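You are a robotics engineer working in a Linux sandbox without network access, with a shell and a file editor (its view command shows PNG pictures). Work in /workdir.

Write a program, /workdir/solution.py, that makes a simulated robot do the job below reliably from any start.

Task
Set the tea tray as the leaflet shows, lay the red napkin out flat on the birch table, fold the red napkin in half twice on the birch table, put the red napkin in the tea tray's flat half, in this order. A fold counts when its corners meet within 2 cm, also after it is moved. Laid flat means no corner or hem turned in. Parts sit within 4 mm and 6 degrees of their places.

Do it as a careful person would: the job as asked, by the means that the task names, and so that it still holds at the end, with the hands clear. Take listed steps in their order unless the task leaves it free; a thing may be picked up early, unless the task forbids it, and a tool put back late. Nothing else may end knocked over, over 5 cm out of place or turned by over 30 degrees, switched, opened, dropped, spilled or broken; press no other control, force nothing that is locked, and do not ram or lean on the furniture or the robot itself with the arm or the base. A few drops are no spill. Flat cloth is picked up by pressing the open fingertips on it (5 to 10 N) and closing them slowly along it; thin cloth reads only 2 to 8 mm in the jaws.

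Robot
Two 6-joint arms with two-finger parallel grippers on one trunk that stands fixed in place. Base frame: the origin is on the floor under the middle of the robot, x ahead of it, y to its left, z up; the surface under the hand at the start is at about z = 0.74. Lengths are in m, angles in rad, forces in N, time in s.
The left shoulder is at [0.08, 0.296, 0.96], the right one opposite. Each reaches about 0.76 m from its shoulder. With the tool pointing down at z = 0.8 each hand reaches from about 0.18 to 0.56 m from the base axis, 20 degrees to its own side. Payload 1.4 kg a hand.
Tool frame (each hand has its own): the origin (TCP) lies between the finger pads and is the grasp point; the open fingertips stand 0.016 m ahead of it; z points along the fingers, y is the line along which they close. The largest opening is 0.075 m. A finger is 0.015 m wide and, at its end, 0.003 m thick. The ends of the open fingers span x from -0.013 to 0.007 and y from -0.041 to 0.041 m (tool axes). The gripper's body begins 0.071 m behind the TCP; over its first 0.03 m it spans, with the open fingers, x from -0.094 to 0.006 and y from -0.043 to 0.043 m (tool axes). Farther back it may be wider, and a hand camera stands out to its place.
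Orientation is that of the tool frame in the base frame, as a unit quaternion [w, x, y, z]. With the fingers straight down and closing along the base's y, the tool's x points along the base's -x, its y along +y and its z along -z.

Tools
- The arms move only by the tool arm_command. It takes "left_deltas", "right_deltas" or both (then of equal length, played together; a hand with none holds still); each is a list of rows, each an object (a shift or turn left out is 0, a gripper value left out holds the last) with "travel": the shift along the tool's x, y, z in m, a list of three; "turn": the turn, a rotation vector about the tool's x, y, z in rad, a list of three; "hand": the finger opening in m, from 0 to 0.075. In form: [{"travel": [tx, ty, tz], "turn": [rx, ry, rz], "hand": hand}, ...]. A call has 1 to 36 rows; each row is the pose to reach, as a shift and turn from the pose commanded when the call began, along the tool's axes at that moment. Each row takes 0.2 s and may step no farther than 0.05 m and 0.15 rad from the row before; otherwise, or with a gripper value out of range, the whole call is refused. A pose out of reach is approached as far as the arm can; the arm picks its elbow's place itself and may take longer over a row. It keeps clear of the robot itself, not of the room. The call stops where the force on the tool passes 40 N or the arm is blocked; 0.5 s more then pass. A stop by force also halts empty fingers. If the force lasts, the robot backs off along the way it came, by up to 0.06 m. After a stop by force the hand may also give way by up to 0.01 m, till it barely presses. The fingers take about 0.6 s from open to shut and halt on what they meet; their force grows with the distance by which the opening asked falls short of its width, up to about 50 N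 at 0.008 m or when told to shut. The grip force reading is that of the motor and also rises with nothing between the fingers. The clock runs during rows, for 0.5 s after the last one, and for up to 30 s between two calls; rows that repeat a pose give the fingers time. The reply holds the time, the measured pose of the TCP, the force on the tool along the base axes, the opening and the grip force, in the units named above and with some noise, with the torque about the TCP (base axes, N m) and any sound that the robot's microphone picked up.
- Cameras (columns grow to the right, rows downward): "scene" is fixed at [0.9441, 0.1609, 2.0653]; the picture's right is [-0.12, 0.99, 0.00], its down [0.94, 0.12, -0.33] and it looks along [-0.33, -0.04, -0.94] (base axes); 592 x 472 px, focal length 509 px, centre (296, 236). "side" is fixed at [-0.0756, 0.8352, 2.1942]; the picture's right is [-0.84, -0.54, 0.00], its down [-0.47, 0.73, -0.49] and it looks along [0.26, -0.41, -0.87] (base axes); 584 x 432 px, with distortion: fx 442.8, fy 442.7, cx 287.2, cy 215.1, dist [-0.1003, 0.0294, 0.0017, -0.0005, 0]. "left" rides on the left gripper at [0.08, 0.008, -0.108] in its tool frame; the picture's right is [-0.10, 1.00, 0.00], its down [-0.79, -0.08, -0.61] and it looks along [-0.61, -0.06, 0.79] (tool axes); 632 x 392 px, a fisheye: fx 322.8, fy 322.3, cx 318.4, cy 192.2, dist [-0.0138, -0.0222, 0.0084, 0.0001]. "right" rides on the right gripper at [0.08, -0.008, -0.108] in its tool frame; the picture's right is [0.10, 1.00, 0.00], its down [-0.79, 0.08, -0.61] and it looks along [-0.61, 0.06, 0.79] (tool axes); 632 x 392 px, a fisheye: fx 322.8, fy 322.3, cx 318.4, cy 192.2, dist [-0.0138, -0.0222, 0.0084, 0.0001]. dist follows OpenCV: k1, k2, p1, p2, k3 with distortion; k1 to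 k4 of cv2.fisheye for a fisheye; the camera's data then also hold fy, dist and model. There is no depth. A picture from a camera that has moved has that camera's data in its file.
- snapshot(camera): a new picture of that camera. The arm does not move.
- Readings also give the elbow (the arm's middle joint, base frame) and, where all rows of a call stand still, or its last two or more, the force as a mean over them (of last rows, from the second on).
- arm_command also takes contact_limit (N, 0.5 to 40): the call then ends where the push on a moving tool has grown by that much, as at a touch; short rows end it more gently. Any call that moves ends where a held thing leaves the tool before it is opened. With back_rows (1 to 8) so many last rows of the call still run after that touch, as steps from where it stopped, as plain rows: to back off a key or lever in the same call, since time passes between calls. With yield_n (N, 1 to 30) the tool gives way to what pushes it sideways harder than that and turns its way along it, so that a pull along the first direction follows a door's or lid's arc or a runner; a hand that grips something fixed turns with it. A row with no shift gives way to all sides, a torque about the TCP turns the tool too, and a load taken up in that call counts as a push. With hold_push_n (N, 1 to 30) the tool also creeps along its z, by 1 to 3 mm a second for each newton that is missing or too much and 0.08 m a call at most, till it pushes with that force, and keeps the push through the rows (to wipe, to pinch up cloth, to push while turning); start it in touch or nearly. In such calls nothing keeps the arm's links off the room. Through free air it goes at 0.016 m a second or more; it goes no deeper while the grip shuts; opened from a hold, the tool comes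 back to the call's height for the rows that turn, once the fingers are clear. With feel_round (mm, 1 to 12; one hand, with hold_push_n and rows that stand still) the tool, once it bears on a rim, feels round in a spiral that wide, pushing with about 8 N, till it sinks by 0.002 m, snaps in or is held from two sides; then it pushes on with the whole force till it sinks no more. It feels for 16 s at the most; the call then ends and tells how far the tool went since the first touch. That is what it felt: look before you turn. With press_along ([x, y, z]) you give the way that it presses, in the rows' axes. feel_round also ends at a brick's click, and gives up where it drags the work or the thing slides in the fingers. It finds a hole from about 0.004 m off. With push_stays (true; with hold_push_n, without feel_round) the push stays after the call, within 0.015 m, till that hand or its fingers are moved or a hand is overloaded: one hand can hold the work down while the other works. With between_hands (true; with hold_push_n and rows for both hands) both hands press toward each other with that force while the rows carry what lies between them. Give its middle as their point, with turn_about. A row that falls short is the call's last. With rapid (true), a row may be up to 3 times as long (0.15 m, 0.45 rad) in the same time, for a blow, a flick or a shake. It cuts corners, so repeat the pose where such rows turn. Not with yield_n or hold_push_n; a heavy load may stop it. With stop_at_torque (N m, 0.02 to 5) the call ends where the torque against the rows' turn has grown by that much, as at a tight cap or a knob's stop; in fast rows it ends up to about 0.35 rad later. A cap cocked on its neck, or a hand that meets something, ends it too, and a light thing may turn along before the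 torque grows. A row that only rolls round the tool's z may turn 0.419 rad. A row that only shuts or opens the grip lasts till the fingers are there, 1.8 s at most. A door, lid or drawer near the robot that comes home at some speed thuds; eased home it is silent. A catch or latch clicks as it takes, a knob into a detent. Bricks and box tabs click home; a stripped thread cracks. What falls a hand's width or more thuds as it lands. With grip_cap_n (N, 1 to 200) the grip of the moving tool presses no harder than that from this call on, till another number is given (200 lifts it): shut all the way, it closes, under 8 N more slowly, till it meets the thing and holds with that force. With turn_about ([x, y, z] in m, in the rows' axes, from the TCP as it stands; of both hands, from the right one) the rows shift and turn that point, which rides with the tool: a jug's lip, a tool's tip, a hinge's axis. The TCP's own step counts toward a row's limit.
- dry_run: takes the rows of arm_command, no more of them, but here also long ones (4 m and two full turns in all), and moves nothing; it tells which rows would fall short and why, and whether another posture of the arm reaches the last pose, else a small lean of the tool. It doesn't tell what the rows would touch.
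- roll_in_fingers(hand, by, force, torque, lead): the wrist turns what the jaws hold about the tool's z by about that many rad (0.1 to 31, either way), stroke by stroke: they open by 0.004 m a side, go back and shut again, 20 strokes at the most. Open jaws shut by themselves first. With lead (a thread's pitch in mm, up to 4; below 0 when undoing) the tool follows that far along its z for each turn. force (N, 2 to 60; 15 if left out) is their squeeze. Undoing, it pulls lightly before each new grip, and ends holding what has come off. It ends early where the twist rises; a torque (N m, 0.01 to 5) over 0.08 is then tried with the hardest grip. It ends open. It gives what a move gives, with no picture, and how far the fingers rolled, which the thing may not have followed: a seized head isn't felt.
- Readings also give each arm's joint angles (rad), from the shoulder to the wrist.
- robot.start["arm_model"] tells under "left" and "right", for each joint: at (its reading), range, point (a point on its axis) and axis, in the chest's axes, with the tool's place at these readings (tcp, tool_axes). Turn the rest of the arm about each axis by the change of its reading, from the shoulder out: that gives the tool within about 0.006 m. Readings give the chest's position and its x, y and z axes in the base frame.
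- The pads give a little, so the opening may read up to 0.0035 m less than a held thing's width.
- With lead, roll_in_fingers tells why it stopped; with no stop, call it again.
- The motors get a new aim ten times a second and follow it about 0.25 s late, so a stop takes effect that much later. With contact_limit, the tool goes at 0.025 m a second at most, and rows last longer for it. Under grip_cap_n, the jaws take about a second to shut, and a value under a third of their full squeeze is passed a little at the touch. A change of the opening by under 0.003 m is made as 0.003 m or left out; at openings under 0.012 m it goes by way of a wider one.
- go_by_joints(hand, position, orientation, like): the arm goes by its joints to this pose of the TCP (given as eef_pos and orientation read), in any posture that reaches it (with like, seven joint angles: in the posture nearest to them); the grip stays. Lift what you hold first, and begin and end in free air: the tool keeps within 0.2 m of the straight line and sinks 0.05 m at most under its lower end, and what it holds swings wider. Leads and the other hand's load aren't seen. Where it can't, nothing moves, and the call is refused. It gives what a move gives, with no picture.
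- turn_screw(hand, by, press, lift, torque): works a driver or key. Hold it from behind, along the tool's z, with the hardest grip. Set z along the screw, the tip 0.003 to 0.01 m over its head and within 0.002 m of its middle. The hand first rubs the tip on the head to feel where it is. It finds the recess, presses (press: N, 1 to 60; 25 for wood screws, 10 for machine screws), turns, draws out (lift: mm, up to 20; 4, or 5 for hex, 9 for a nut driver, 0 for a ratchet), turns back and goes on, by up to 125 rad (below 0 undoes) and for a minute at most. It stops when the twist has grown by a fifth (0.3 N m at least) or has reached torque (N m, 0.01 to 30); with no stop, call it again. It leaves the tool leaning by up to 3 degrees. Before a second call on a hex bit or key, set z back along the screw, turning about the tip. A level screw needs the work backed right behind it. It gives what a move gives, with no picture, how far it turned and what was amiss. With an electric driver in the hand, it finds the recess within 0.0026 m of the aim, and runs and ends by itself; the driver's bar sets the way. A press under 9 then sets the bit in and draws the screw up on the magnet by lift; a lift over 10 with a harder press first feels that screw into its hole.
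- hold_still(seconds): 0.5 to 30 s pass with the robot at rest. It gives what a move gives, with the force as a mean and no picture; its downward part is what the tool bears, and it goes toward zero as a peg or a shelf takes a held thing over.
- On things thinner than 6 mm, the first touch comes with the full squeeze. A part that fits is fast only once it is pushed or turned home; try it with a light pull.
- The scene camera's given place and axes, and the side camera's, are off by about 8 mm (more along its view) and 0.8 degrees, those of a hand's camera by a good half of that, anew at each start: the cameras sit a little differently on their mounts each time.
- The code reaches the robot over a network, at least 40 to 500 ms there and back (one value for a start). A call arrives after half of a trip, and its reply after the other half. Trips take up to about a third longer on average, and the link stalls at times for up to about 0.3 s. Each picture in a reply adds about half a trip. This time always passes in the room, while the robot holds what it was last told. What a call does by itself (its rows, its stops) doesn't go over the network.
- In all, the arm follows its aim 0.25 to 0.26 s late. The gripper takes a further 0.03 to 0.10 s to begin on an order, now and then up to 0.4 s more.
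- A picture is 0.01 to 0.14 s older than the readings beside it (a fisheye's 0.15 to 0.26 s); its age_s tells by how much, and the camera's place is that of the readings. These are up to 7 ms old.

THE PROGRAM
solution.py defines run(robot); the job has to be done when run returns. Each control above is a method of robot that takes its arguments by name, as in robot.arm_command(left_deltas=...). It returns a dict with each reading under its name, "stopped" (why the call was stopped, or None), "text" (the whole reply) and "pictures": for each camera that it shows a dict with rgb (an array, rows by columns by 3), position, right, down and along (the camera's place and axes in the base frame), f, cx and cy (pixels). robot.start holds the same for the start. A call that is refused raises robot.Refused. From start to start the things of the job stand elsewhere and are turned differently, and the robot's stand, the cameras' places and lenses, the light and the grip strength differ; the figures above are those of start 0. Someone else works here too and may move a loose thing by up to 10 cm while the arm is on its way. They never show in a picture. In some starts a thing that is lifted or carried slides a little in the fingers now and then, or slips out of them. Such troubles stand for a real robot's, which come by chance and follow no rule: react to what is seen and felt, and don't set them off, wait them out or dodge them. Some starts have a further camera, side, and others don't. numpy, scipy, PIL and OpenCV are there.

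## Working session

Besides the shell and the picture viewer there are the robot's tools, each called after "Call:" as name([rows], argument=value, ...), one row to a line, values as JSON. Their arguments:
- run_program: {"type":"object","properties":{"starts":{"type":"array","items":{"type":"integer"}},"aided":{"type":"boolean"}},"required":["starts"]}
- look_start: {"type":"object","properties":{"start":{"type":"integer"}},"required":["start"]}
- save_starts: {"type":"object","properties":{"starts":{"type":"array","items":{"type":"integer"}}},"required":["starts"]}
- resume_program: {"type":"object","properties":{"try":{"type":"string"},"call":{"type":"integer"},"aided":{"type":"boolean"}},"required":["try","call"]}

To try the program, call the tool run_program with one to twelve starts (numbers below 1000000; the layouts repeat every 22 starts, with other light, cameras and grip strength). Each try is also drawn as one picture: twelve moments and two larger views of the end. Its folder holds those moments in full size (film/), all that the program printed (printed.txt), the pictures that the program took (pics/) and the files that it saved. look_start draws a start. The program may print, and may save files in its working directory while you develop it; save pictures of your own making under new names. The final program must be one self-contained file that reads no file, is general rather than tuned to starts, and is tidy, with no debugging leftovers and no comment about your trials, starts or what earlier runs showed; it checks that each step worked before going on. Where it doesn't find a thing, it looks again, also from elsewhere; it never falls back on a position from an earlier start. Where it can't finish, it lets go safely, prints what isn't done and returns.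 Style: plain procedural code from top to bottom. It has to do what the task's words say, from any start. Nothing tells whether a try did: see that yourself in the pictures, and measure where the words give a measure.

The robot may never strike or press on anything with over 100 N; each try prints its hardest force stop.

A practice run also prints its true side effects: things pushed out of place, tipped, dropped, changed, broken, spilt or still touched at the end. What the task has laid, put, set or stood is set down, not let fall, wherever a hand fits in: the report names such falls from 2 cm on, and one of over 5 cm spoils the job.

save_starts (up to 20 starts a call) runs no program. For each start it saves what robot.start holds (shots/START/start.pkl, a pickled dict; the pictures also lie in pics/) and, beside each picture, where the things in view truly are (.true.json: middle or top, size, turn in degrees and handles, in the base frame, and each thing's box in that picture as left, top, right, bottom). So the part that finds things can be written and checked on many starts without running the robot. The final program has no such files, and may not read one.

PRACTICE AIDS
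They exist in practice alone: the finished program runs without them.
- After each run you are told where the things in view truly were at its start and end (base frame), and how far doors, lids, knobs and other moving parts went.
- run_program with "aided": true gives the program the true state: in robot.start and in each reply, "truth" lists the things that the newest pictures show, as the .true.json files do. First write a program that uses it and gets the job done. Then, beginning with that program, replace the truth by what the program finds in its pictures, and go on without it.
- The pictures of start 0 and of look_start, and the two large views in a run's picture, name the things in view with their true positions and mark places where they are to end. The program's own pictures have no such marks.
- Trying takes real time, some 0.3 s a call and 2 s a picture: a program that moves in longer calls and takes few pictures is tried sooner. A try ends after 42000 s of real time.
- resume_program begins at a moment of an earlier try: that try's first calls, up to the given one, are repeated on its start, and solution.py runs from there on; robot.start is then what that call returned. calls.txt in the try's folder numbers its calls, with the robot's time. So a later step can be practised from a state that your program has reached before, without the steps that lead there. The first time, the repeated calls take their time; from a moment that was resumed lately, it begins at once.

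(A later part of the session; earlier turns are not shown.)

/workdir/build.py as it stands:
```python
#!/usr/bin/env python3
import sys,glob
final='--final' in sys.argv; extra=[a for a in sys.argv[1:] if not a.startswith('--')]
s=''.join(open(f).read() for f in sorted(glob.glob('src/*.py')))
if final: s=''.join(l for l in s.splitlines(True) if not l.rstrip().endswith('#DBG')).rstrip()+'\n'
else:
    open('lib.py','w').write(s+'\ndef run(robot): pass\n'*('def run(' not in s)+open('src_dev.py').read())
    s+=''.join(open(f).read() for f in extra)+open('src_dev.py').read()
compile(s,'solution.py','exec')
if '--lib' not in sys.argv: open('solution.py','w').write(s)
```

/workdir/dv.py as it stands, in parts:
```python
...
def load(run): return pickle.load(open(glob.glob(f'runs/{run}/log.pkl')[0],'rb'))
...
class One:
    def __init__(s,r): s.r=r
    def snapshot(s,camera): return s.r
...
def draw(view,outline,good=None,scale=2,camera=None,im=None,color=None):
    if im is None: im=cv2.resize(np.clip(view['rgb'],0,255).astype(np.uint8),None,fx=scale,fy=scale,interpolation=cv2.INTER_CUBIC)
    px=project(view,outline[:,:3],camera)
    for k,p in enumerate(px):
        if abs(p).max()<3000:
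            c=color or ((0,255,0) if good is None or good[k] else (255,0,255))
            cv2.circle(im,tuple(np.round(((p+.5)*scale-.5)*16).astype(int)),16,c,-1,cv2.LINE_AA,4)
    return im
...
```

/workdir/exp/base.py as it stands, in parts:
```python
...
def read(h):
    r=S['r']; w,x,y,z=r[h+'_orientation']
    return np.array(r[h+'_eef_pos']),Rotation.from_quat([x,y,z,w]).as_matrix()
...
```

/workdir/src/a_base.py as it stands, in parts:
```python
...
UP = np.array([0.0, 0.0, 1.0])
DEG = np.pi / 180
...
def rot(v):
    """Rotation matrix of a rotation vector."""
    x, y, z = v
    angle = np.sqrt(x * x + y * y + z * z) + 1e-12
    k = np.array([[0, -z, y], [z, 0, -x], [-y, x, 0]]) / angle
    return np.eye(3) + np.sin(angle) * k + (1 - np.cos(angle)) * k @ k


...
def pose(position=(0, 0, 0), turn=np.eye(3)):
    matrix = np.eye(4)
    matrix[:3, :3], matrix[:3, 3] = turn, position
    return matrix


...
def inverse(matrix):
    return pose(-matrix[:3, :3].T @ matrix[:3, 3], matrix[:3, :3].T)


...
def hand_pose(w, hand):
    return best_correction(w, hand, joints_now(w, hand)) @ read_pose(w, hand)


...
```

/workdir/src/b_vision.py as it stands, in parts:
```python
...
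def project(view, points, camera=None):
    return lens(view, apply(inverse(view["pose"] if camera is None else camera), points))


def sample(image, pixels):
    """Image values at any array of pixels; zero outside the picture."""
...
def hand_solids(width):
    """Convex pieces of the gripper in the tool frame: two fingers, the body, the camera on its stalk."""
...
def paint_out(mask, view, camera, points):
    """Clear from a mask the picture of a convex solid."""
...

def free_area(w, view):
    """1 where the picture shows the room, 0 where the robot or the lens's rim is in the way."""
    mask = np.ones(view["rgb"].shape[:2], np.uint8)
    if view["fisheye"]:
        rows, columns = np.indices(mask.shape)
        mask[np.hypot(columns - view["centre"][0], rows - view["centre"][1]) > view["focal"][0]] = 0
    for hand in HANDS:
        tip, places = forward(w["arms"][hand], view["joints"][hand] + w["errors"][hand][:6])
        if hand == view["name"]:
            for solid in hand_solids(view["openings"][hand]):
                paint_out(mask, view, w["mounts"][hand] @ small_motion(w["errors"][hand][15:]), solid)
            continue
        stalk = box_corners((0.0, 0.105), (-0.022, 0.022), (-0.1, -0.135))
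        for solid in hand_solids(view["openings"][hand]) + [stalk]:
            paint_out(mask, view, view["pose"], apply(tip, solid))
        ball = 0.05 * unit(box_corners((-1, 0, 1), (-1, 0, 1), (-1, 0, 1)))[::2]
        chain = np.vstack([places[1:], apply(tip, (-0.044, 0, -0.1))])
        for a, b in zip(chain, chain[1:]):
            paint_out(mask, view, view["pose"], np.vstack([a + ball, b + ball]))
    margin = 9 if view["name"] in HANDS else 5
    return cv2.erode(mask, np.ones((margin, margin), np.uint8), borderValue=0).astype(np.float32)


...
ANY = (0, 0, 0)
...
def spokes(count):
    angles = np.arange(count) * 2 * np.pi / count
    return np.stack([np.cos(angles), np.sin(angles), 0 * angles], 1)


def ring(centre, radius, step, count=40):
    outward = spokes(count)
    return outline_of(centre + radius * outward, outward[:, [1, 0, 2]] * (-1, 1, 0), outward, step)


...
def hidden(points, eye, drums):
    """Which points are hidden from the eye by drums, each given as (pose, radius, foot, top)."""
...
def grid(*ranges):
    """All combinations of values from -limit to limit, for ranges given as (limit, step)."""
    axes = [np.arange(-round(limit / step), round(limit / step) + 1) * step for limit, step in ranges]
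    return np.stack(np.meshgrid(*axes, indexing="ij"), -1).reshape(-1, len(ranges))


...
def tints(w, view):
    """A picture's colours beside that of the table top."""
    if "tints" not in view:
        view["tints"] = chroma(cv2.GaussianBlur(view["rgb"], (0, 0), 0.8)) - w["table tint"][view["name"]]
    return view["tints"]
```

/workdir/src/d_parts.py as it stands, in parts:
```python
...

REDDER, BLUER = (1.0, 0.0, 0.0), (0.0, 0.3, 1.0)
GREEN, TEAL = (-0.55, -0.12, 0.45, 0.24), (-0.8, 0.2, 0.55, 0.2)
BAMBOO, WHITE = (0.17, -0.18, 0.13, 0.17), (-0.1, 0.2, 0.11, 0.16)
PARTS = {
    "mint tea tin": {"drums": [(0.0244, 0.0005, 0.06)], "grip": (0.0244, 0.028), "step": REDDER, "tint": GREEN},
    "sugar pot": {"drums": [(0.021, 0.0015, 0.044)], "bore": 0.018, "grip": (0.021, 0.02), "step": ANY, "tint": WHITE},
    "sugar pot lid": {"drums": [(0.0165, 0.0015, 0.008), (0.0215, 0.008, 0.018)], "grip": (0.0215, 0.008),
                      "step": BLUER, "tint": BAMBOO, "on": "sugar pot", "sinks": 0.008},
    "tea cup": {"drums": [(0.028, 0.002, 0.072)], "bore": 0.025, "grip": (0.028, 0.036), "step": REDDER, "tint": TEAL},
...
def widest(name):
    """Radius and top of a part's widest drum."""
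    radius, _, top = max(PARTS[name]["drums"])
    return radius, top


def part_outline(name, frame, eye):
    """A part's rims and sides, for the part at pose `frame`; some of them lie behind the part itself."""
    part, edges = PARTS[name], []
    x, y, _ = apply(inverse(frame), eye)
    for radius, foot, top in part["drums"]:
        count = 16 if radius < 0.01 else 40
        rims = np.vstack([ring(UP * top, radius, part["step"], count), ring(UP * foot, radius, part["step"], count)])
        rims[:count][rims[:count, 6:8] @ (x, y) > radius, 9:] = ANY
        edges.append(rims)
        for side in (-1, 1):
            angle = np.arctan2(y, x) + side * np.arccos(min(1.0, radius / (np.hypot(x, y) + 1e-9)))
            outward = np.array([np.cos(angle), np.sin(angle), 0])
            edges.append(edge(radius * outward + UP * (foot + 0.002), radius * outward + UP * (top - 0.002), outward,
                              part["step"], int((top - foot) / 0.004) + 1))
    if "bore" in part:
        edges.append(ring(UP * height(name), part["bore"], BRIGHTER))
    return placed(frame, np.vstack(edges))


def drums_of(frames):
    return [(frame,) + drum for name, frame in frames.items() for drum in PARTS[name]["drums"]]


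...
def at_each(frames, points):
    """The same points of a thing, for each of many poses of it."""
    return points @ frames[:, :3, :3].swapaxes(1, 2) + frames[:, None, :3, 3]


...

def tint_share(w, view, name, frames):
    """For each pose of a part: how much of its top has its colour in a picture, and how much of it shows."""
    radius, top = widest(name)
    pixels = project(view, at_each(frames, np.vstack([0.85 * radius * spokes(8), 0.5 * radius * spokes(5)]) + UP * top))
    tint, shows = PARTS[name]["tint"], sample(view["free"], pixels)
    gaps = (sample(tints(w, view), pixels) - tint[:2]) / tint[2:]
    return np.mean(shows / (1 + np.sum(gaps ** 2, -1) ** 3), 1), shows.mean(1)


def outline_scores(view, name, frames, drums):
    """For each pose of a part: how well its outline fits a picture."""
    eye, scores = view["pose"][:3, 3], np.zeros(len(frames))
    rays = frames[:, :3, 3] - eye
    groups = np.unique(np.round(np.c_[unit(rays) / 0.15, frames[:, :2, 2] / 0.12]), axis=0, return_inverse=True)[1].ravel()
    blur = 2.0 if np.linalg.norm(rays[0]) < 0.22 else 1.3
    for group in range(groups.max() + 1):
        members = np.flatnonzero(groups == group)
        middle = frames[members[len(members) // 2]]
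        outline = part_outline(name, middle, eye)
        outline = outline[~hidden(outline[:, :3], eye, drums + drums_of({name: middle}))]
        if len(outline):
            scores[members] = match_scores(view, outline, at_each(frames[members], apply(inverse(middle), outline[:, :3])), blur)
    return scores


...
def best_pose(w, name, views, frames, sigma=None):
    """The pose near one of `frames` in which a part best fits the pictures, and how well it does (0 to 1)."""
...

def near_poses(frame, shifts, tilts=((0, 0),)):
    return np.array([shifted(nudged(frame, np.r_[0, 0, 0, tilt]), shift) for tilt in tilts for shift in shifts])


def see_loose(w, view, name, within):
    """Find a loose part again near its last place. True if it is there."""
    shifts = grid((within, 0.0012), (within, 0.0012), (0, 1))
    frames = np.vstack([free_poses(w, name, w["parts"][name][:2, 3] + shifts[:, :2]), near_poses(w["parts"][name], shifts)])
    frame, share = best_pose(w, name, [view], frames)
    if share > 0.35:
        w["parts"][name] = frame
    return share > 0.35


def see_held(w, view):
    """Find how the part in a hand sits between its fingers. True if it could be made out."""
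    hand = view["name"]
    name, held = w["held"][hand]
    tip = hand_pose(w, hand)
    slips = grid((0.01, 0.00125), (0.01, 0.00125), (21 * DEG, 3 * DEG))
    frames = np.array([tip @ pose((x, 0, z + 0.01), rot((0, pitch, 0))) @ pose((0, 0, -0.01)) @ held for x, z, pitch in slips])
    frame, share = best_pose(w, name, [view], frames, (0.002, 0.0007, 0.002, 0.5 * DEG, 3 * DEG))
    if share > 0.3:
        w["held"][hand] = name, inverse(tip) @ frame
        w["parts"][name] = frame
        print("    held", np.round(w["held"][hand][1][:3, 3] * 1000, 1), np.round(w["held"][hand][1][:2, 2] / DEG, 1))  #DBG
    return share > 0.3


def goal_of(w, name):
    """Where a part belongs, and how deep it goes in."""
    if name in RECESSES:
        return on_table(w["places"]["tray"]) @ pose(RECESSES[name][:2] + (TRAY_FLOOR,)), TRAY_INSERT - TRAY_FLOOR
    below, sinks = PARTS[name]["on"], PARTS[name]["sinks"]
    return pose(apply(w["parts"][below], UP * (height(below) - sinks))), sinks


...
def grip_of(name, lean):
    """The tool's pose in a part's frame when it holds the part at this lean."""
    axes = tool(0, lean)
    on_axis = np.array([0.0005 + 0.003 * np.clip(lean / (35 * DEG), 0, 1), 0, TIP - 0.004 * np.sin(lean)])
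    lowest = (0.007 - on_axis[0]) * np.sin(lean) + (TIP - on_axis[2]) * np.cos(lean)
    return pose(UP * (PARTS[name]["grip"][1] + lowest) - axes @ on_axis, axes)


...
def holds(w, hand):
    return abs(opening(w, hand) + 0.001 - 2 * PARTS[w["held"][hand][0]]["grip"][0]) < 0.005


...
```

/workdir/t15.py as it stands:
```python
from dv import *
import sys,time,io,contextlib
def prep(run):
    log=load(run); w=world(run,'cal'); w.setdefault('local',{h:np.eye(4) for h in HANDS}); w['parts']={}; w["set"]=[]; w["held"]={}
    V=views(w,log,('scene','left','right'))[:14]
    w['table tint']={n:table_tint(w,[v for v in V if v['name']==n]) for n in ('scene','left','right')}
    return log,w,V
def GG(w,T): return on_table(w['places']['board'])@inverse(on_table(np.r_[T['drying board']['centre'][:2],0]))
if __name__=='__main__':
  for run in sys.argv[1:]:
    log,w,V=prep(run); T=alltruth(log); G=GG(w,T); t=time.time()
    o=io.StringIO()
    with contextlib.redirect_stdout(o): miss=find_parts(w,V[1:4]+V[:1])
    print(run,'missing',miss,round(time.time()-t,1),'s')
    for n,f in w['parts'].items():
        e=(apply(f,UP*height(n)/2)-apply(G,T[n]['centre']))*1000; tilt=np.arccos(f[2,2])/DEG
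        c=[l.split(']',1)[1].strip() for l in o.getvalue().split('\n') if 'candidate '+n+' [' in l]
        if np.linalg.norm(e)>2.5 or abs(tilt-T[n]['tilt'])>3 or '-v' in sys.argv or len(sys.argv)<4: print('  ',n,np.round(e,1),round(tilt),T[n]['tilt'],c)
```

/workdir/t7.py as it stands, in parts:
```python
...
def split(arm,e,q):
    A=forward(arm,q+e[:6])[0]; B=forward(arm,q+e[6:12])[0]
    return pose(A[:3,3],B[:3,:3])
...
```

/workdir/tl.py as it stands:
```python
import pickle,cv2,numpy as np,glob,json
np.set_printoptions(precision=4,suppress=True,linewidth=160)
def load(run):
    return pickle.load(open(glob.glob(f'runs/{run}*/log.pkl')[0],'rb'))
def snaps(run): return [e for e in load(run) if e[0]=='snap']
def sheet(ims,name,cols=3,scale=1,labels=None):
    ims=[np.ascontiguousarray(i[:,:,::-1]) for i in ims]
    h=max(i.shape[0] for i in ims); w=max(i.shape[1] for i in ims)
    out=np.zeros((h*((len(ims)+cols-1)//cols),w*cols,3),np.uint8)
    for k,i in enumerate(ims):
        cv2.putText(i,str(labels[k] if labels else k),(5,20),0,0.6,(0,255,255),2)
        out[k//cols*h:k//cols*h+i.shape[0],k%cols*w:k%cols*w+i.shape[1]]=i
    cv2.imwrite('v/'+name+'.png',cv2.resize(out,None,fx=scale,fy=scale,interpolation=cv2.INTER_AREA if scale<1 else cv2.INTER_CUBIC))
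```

View /workdir/v/a.png

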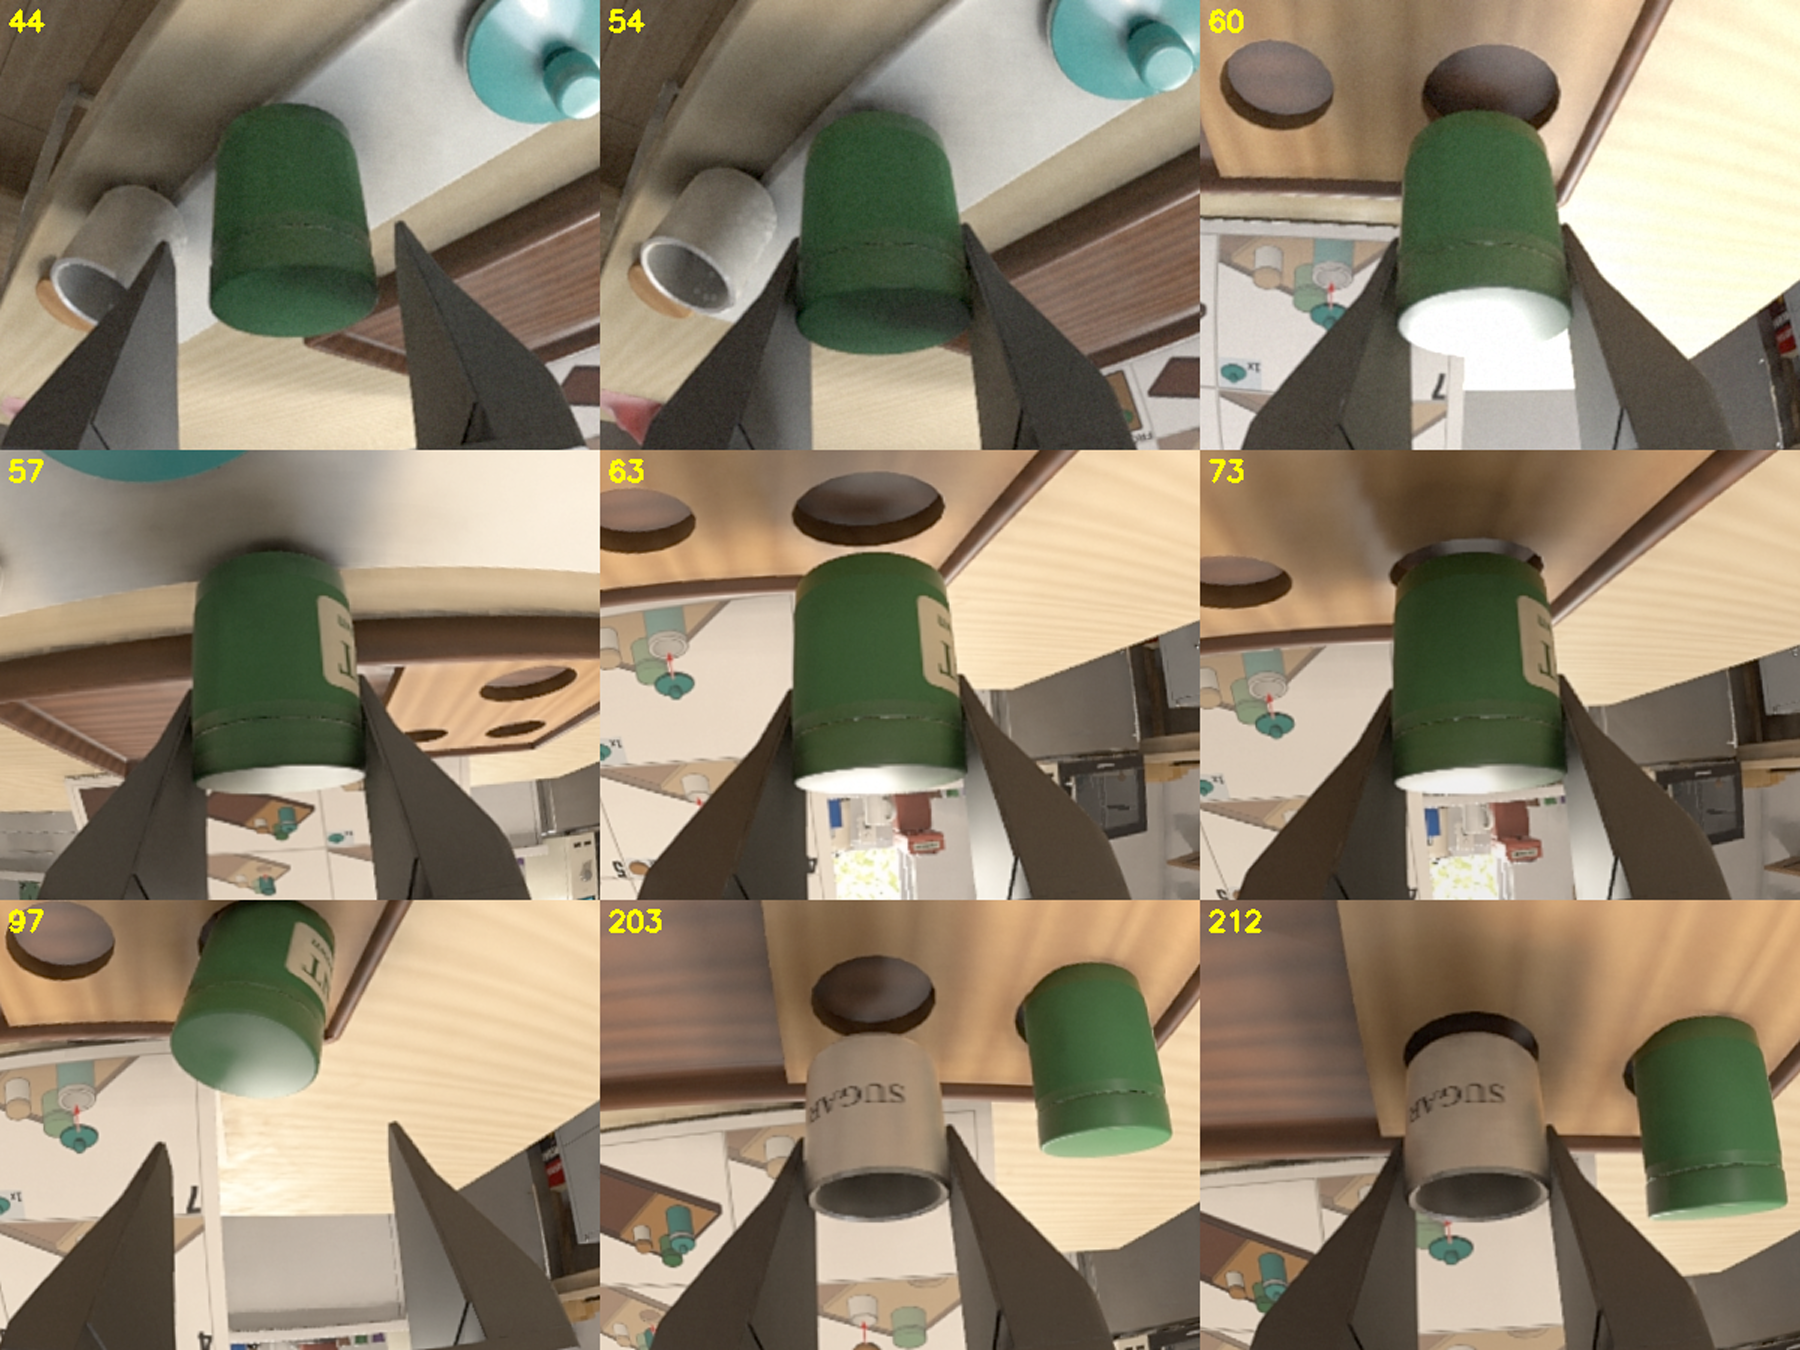

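```bash
cd /workdir && python3 - <<'EOF'
s=open('src/b_vision.py').read()
s=s.replace('''def free_area(w, view):
    """1 where the picture shows the room, 0 where the robot or the lens's rim is in the way."""''','''def free_area(w, view, fingers=True):
    """1 where the picture shows the room, 0 where the robot or the lens's rim is in the way."""''')
s=s.replace('''            for solid in hand_solids(view["openings"][hand]):
                paint_out(mask, view, w["mounts"]''','''            for solid in hand_solids(view["openings"][hand])[0 if fingers else -1:]:
                paint_out(mask, view, w["mounts"]''')
open('src/b_vision.py','w').write(s)

s=open('src/d_parts.py').read()
s=s.replace('''REDDER, BLUER = (1.0, 0.0, 0.0), (0.0, 0.3, 1.0)
''','')
s=s.replace(''' "step": REDDER,''','').replace(''' "step": ANY,''','').replace('''"step": BLUER, ''','').replace('''"step": ANY, ''','').replace('''"step": REDDER, ''','')
s=s.replace('''        rims = np.vstack([ring(UP * top, radius, part["step"], count), ring(UP * foot, radius, part["step"], count)])
        rims[:count][rims[:count, 6:8] @ (x, y) > radius, 9:] = ANY
        edges.append(rims)
''','''        edges += [ring(UP * top, radius, ANY, count), ring(UP * foot, radius, ANY, count)]
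''').replace('''part["step"], int((top - foot) / 0.004) + 1))''','''ANY, int((top - foot) / 0.003) + 1))''')
a=s.index('def tint_share'); b=s.index('def outline_scores')
s=s[:a]+'''def tint_share(w, view, name, frames):
    """For each pose of a part: how much of its picture has its colour, and how much of it shows."""
    radius, top = widest(name)
    foot = max(PARTS[name]["drums"])[1]
    body = np.vstack([0.75 * radius * spokes(6) + UP * z for z in (top, 0.5 * (foot + top), 0.8 * foot + 0.2 * top)])
    pixels = project(view, at_each(frames, body))
    tint, shows = PARTS[name]["tint"], sample(view["free"], pixels)
    gaps = (sample(tints(w, view), pixels) - tint[:2]) / tint[2:]
    return np.mean(shows / (1 + np.sum(gaps ** 2, -1) ** 3), 1), shows.mean(1)


'''+s[b:]
s=s.replace('''    blur = 2.0 if np.linalg.norm(rays[0]) < 0.22 else 1.3
''','''    blur = 2.0 if np.linalg.norm(rays[0]) < 0.22 else 1.3
''')
a=s.index('def see_held'); b=s.index('def goal_of')
s=s[:a]+'''def see_held(w, view):
    """Find how the part in a hand sits between its fingers. True if it could be made out."""
    hand = view["name"]
    name, held = w["held"][hand]
    tip = hand_pose(w, hand)
    if PARTS[name]["grip"][0] == widest(name)[0]:
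        view = dict(view, free=free_area(w, view, fingers=False))
    shifts = grid((0.009, 0.001), (0, 1), (0.009, 0.001)) @ tip[:3, :3].T
    pitches = [tip @ pose((0, 0, 0.01), rot((0, pitch, 0))) @ pose((0, 0, -0.01)) @ held for pitch, in grid((21 * DEG, 1.5 * DEG))]
    frames = np.vstack([near_poses(frame, shifts) for frame in pitches])
    frame, share = best_pose(w, name, [view], frames, (0.002, 0.0007, 0.002, 0.5 * DEG, 3 * DEG))
    if share > 0.5:
        w["held"][hand] = name, inverse(tip) @ frame
        print("    held", np.round(w["held"][hand][1][:3, 3] * 1000, 1), np.round(w["held"][hand][1][:2, 2] / DEG, 1), round(share, 2))  #DBG
    w["parts"][name] = tip @ w["held"][hand][1]
    return share > 0.5


'''+s[b:]
a=s.index('def near_poses'); b=s.index('def see_loose')
s=s[:a]+'''def near_poses(frame, shifts):
    frames = np.tile(frame, (len(shifts), 1, 1))
    frames[:, :3, 3] += shifts
    return frames


'''+s[b:]
open('src/d_parts.py','w').write(s)
s=open('dv.py').read()
s=s.replace("def __init__(s,r): s.r=r","def __init__(s,r): s.r=r; s.log=[]")
open('dv.py','w').write(s)
EOF
./build.py --lib; cat > t19.py <<'EOF'
from t15 import *
import re
def held_looks(run):
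    out=[];name=None;lean=0;holding=False
    for l in open(f'runs/{run}/dbg.txt'):
        m=re.match(r'  plan (.*) [-\d.]+ \[ *([-\d.]+)',l)
        if m: name,lean=m[1],float(m[2])*DEG
        if l.startswith('  gripped') or l.startswith('width'): holding=True
        if l.startswith('=='): holding=False
        m=re.match(r'  look (\d+)',l)
        if m and holding: out.append((int(m[1]),name,lean))
    return out
def quiet(f,*a):
    o=io.StringIO()
    with contextlib.redirect_stdout(o): r=f(*a)
    return r,o.getvalue()
def look_at(w,log,c,hand='left'):
    j=max(k for k in range(c) if 'left_eef_pos' in log[k][2]); w['reading']=log[j][2]; w['robot']=One(log[c][2])
    return quiet(look,w,hand)[0]
def overlay(w,v,name,frame=None,box=(0,300,130,530),scale=1.5):
    f=w['parts'][name] if frame is None else frame
    o=part_outline(name,f,v['pose'][:3,3]); o=o[~hidden(o[:,:3],v['pose'][:3,3],drums_of({name:f}))]
    vv=dict(v,rgb=255*(v['rgb']/255)**.7); im=draw(vv,o,scale=scale,color=(255,0,255))
    return im[int(box[0]*scale):int(box[1]*scale),int(box[2]*scale):int(box[3]*scale)].copy()
if __name__=='__main__':
  ims=[];L=[]
  for run in sys.argv[1:]:
    log,w,V=prep(run)
    for c,name,lean in held_looks(run)[:14]:
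        w['parts']={}; w['held']={'left':(name,inverse(grip_of(name,lean)))}
        v=look_at(w,log,c)
        if not holds(w,'left'): continue
        t=time.time(); ok,o=quiet(see_held,w,v); T={t['name']:t for t in log[c][2]['truth']}.get(name,{})
        print(run,c,name,round(lean/DEG),'tilt',round(np.arccos(w['parts'][name][2,2])/DEG,1),T.get('tilt'),[l.split(']',1)[1].split(']')[0].strip() for l in o.split('\n') if 'cand' in l],o.split('held')[-1].strip() if ok else '',round(time.time()-t,1))
        ims.append(overlay(w,v,name)); L.append(f'{run[4:]} {c}')
  pickle.dump((ims,L),open('ims.pkl','wb'))
EOF
python3 t19.py 011_start12 011_start6 011_start1 009_start2 | cut -c1-200
```

```text
011_start12 54 mint tea tin 25 tilt 1.6 0 ['2 19.6 0.9 [ 0.68 68.', '13 19.5 0.92 [ 0.46 45.', '16 17.5 0.9 [ 0.36 36.', '22 17.5 0.9 [ 0.34 33.'] [16.7 -0.2 42.7] [-24.5   0.1] 0.68 0.3
011_start12 60 mint tea tin 25 tilt 0.4 1 ['1 16.0 0.62 [ 0.62 62.', '18 15.4 0.78 [ 0.42 41.', '9 13.5 0.6 [ 0.38 38.'] [15.4 -0.4 43.6] [-25.4   0. ] 0.62 0.3
011_start12 69 mint tea tin 25 tilt 6.2 5 ['4 16.5 0.62 [ 0.61 61.', '15 14.8 0.76 [ 0.37 36.', '15 13.7 0.61 [ 0.47 47.'] [15.1 -0.2 44.4] [-25.8   0. ] 0.61 0.3
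011_start12 76 mint tea tin 25 tilt 7.7 7 ['6 15.8 0.6 [ 0.63 63.', '15 15.2 0.83 [ 0.37 29.', '4 14.3 0.76 [ 0.48 47.', '15 13.8 0.76 [ 0.3 29.'] [14.9 -0.4 44.3] [-25.6   0. ] 0.63 0.3
011_start12 84 mint tea tin 25 tilt 7.9 6 ['9 16.7 0.63 [ 0.64 64.', '15 15.5 0.78 [ 0.38 37.', '3 15.1 0.76 [ 0.47 46.'] [15.4 -0.3 44.4] [-26.   0.] 0.64 0.3
011_start6 57 mint tea tin 40 tilt 0.8 0 ['10 18.2 0.74 [ 0.43 43.', '17 18.1 0.85 [ 0.32 31.', '6 16.9 0.84 [ 0.4 40.', '0 16.2 0.55 [ 0.64 64.'] [24.9 -0.2 35.2] [-36.4  -0.1] 0.64 0.3
011_start6 63 mint tea tin 40 tilt 10.1 10 ['2 18.0 0.66 [ 0.45 45.', '12 17.1 0.56 [ 0.71 71.', '29 17.0 0.8 [ 0.21 21.', '29 15.8 0.65 [ 0.31 30.'] [24.4  0.7 34.8] [-36.3   0.1] 0.71 0.3
011_start6 73 mint tea tin 40 tilt 1.2 10 ['3 17.7 0.66 [ 0.54 54.', '29 16.2 0.74 [ 0.23 18.', '15 15.4 0.73 [ 0.54 46.'] [31.8  0.4 34.9] [-42.5   0.1] 0.54 0.2
011_start6 81 mint tea tin 40 tilt 12.3 11 ['1 17.6 0.71 [ 0.46 46.', '13 16.3 0.54 [ 0.71 71.', '22 16.0 0.75 [ 0.27 22.'] [23.5  0.4 36. ] [-34.8  -0.1] 0.71 0.3
011_start6 90 mint tea tin 40 tilt 13.8 11 ['5 17.1 0.61 [ 0.36 36.', '25 15.7 0.71 [ 0.2 17.', '1 15.6 0.67 [ 0.26 21.', '20 14.6 0.6 [ 0.7 70.'] [23.5  0.4 36.8] [-33.5  -0.1] 0.7 0.2
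011_start6 127 mint tea tin 40 tilt 0.6 2 ['5 17.7 0.87 [ 0.37 37.', '15 17.0 0.92 [ 0.35 28.', '1 16.2 0.83 [ 0.39 39.']  0.2
011_start6 133 mint tea tin 40 tilt 1.0 2 ['11 17.8 0.71 [ 0.32 32.', '2 16.8 0.59 [ 0.73 73.', '17 16.2 0.75 [ 0.43 43.'] [22.9  0.1 40.7] [-35.6   0.1] 0.73 0.3
011_start6 141 mint tea tin 40 tilt 14.3 11 ['4 18.1 0.71 [ 0.27 27.', '15 16.6 0.77 [ 0.51 41.', '30 16.6 0.77 [ 0.29 22.'] [28.3 -0.2 48.1] [-33.8   0.1] 0.51 0.3
011_start6 151 mint tea tin 40 tilt 3.5 3 ['12 17.6 0.72 [ 0.26 26.', '1 16.5 0.61 [ 0.68 68.', '17 16.4 0.75 [ 0.29 28.'] [23.9  0.2 39.8] [-36.4   0. ] 0.68 0.3
011_start6 160 mint tea tin 40 tilt 5.5 5 ['10 17.0 0.71 [ 0.41 41.', '1 16.5 0.62 [ 0.5 50.', '16 16.3 0.73 [ 0.33 32.']  0.3
011_start6 193 sugar pot 30 tilt 0.1 0 ['1 22.5 0.77 [ 0.7 91.', '5 18.1 0.77 [ 0.44 57.', '12 17.6 0.78 [ 0.37 48.'] [15.8 -0.4 33.9] [-28.7  -0.1] 0.7 0.3
011_start6 203 sugar pot 30 tilt 1.0 1 ['0 18.7 0.43 [ 0.54 70.', '7 16.2 0.45 [ 0.41 53.'] [16.1  0.  33. ] [-30.6   0. ] 0.54 0.3
011_start1 60 mint tea tin 35 tilt 0.6 1 ['16 16.9 0.86 [ 0.33 32.', '15 16.7 0.76 [ 0.25 25.', '0 15.9 0.62 [ 0.55 55.'] [20.2 -0.  39.9] [-33.3  -0.1] 0.55 0.3
011_start1 69 mint tea tin 35 tilt 8.3 7 ['17 15.4 0.55 [ 0.39 39.', '7 15.1 0.66 [ 0.36 36.', '7 15.0 0.48 [ 0.66 66.'] [21.2 -0.3 40.1] [-33.   -0.1] 0.66 0.2
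011_start1 77 mint tea tin 35 tilt 9.2 8 ['8 16.2 0.55 [ 0.71 71.', '18 16.0 0.57 [ 0.39 39.', '12 15.6 0.68 [ 0.36 35.', '2 14.5 0.74 [ 0.35 35.'] [20.8 -0.3 40.1] [-33.   -0.2] 0.71 0.3
011_start1 85 mint tea tin 35 tilt 10.6 10 ['11 14.9 0.71 [ 0.27 26.', '9 14.7 0.51 [ 0.61 61.', '1 12.5 0.77 [ 0.27 27.'] [20.3 -0.3 40.3] [-33.1  -0.1] 0.61 0.2
011_start1 94 mint tea tin 35 tilt 10.6 10 ['9 14.8 0.5 [ 0.68 68.', '11 14.6 0.71 [ 0.37 36.', '6 14.1 0.61 [ 0.39 39.'] [20.5 -0.3 40.1] [-33.1  -0.1] 0.68 0.2
011_start1 104 mint tea tin 35 tilt 11.4 11 ['10 15.8 0.72 [ 0.33 32.', '22 14.8 0.59 [ 0.35 35.', '10 14.7 0.52 [ 0.57 57.'] [20.7 -0.4 40. ] [-33.   -0.1] 0.57 0.2
011_start1 111 mint tea tin 35 tilt 13.1 12 ['8 14.7 0.68 [ 0.37 36.', '7 14.4 0.61 [ 0.42 42.', '25 14.0 0.54 [ 0.36 29.', '3 12.8 0.77 [ 0.29 29.']  0.3
011_start1 120 mint tea tin 35 tilt 12.5 12 ['9 15.7 0.74 [ 0.27 26.', '11 14.4 0.5 [ 0.59 59.', '23 14.2 0.55 [ 0.31 31.'] [20.4 -0.5 40.1] [-33.   -0.2] 0.59 0.2
011_start1 127 mint tea tin 35 tilt 13.2 13 ['8 15.5 0.72 [ 0.36 35.', '12 14.9 0.54 [ 0.56 56.', '22 14.2 0.62 [ 0.31 31.'] [18.7 -0.2 41.6] [-32.8  -0. ] 0.56 0.2
011_start1 168 mint tea tin 35 tilt 1.4 0 ['18 16.3 0.66 [ 0.36 36.', '10 15.7 0.67 [ 0.29 29.', '0 15.6 0.52 [ 0.61 61.'] [21.1 -0.6 38.9] [-34.1  -0.1] 0.61 0.2
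011_start1 177 mint tea tin 35 tilt 9.4 9 ['10 16.2 0.77 [ 0.34 34.', '8 15.9 0.54 [ 0.65 65.', '13 13.4 0.72 [ 0.31 30.'] [21.2 -0.4 39.4] [-33.7  -0.2] 0.65 0.2
011_start1 186 mint tea tin 35 tilt 10.1 9 ['11 16.7 0.75 [ 0.34 33.', '9 16.0 0.54 [ 0.65 65.', '19 15.5 0.54 [ 0.38 38.', '0 14.2 0.71 [ 0.37 37.'] [21.5 -0.4 39.1] [-33.9  -0.1] 0.65 0.2
011_start1 193 mint tea tin 35 tilt 10.5 10 ['12 16.8 0.74 [ 0.35 34.', '8 15.7 0.54 [ 0.66 66.', '20 15.3 0.55 [ 0.39 39.'] [21.1 -0.7 39.2] [-33.7  -0.2] 0.66 0.2
009_start2 42 mint tea tin 0 tilt 0.8 0 ['1 18.4 0.85 [ 0.6 59.', '10 17.5 0.86 [ 0.63 61.', '21 16.7 0.91 [ 0.4 38.'] [-3.5 -0.5 41.6] [-1.7 -0. ] 0.6 0.3
009_start2 61 sugar pot 15 tilt 0.2 0 ['2 23.4 0.89 [ 0.45 59.', '12 19.1 0.88 [ 0.33 43.']  0.3
009_start2 100 tea cup 15 tilt 1.3 0 ['3 28.7 0.87 [  0.72 105.', '14 22.2 0.87 [ 0.2 29.', '1 21.9 0.81 [ 0.28 41.'] [13.3  1.3 50.5] [-15.2   0.2] 0.72 0.3
009_start2 120 tea infuser 10 tilt 6.4 5 ['14 18.4 1.0 [ 0.26 37.', '10 15.9 1.0 [ 0.26 35.', '7 14.4 1.0 [ 0.28 37.']  0.4
009_start2 140 cup lid 15 tilt 2.7 1 ['6 11.7 0.77 [ 0.3 19.', '5 11.4 0.84 [ 0.63 39.', '20 11.3 0.91 [ 0.24 17.', '16 10.3 0.7 [ 0.25 16.'] [ 3.4  1.3 33.5] [-15.6   0.1] 0.63 0.3
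```

```bash
cd /workdir && python3 - <<'EOF'
from dv import *
ims,L=pickle.load(open('ims.pkl','rb'))
sel=[0,1,6,10,15,16,31,32,33,34,35,18]
sheet([ims[i][60:420,120:480].copy() for i in sel],'a',4,1.35,[L[i] for i in sel])
EOF
```

```text
Traceback (most recent call last):
  File "<stdin>", line 4, in <module>
IndexError: list index out of range
```

View /workdir/v/a.png

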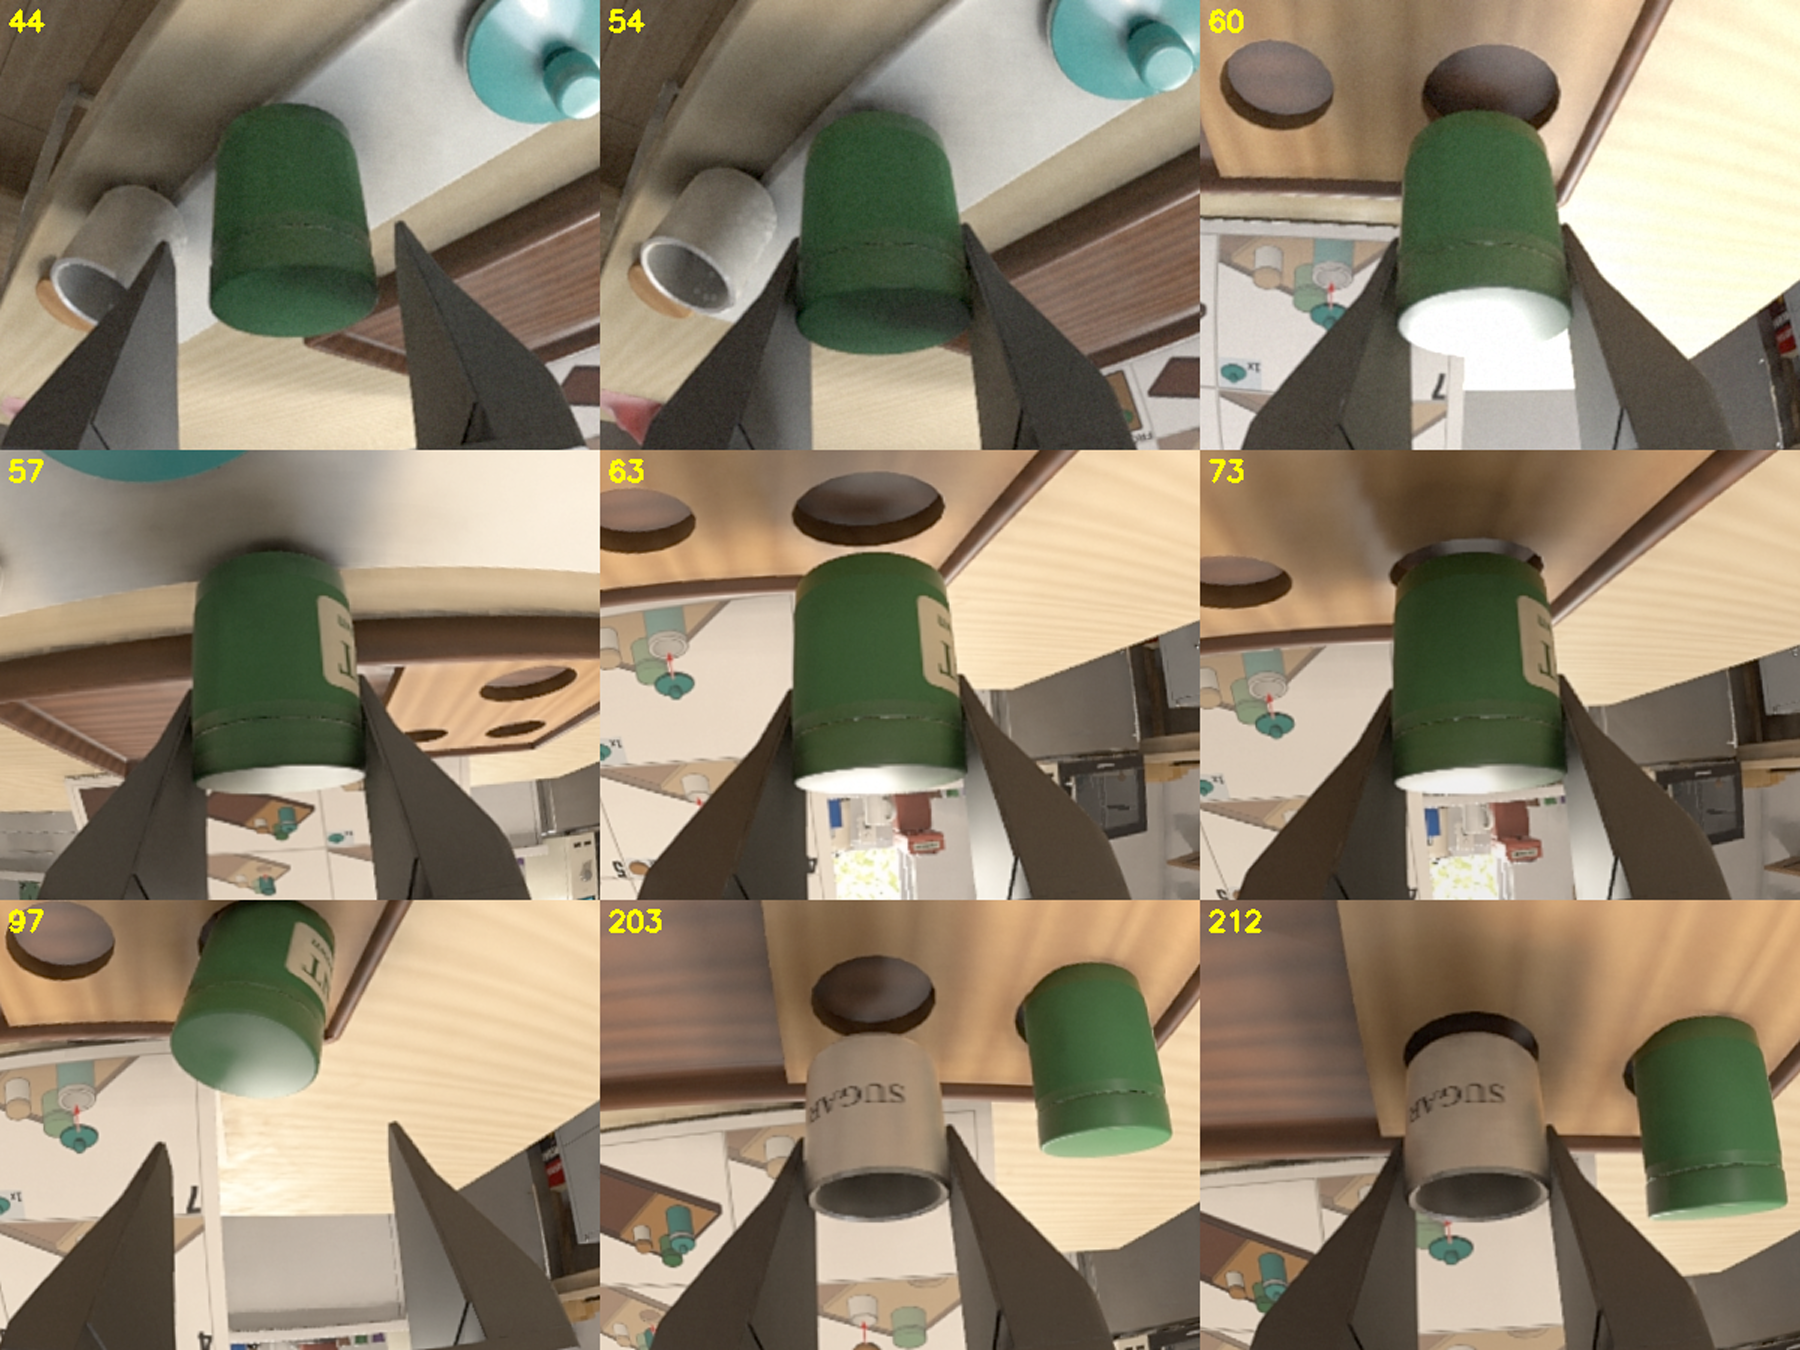

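```bash
cd /workdir && python3 - <<'EOF'
from dv import *
ims,L=pickle.load(open('ims.pkl','rb'))
sel=[0,6,15,16,-5,-4,-3,-2,-1,18]
sheet([ims[i][60:420,120:480].copy() for i in sel],'b',5,1.05,[L[i] for i in sel])
EOF
```

```text
(no output)
```

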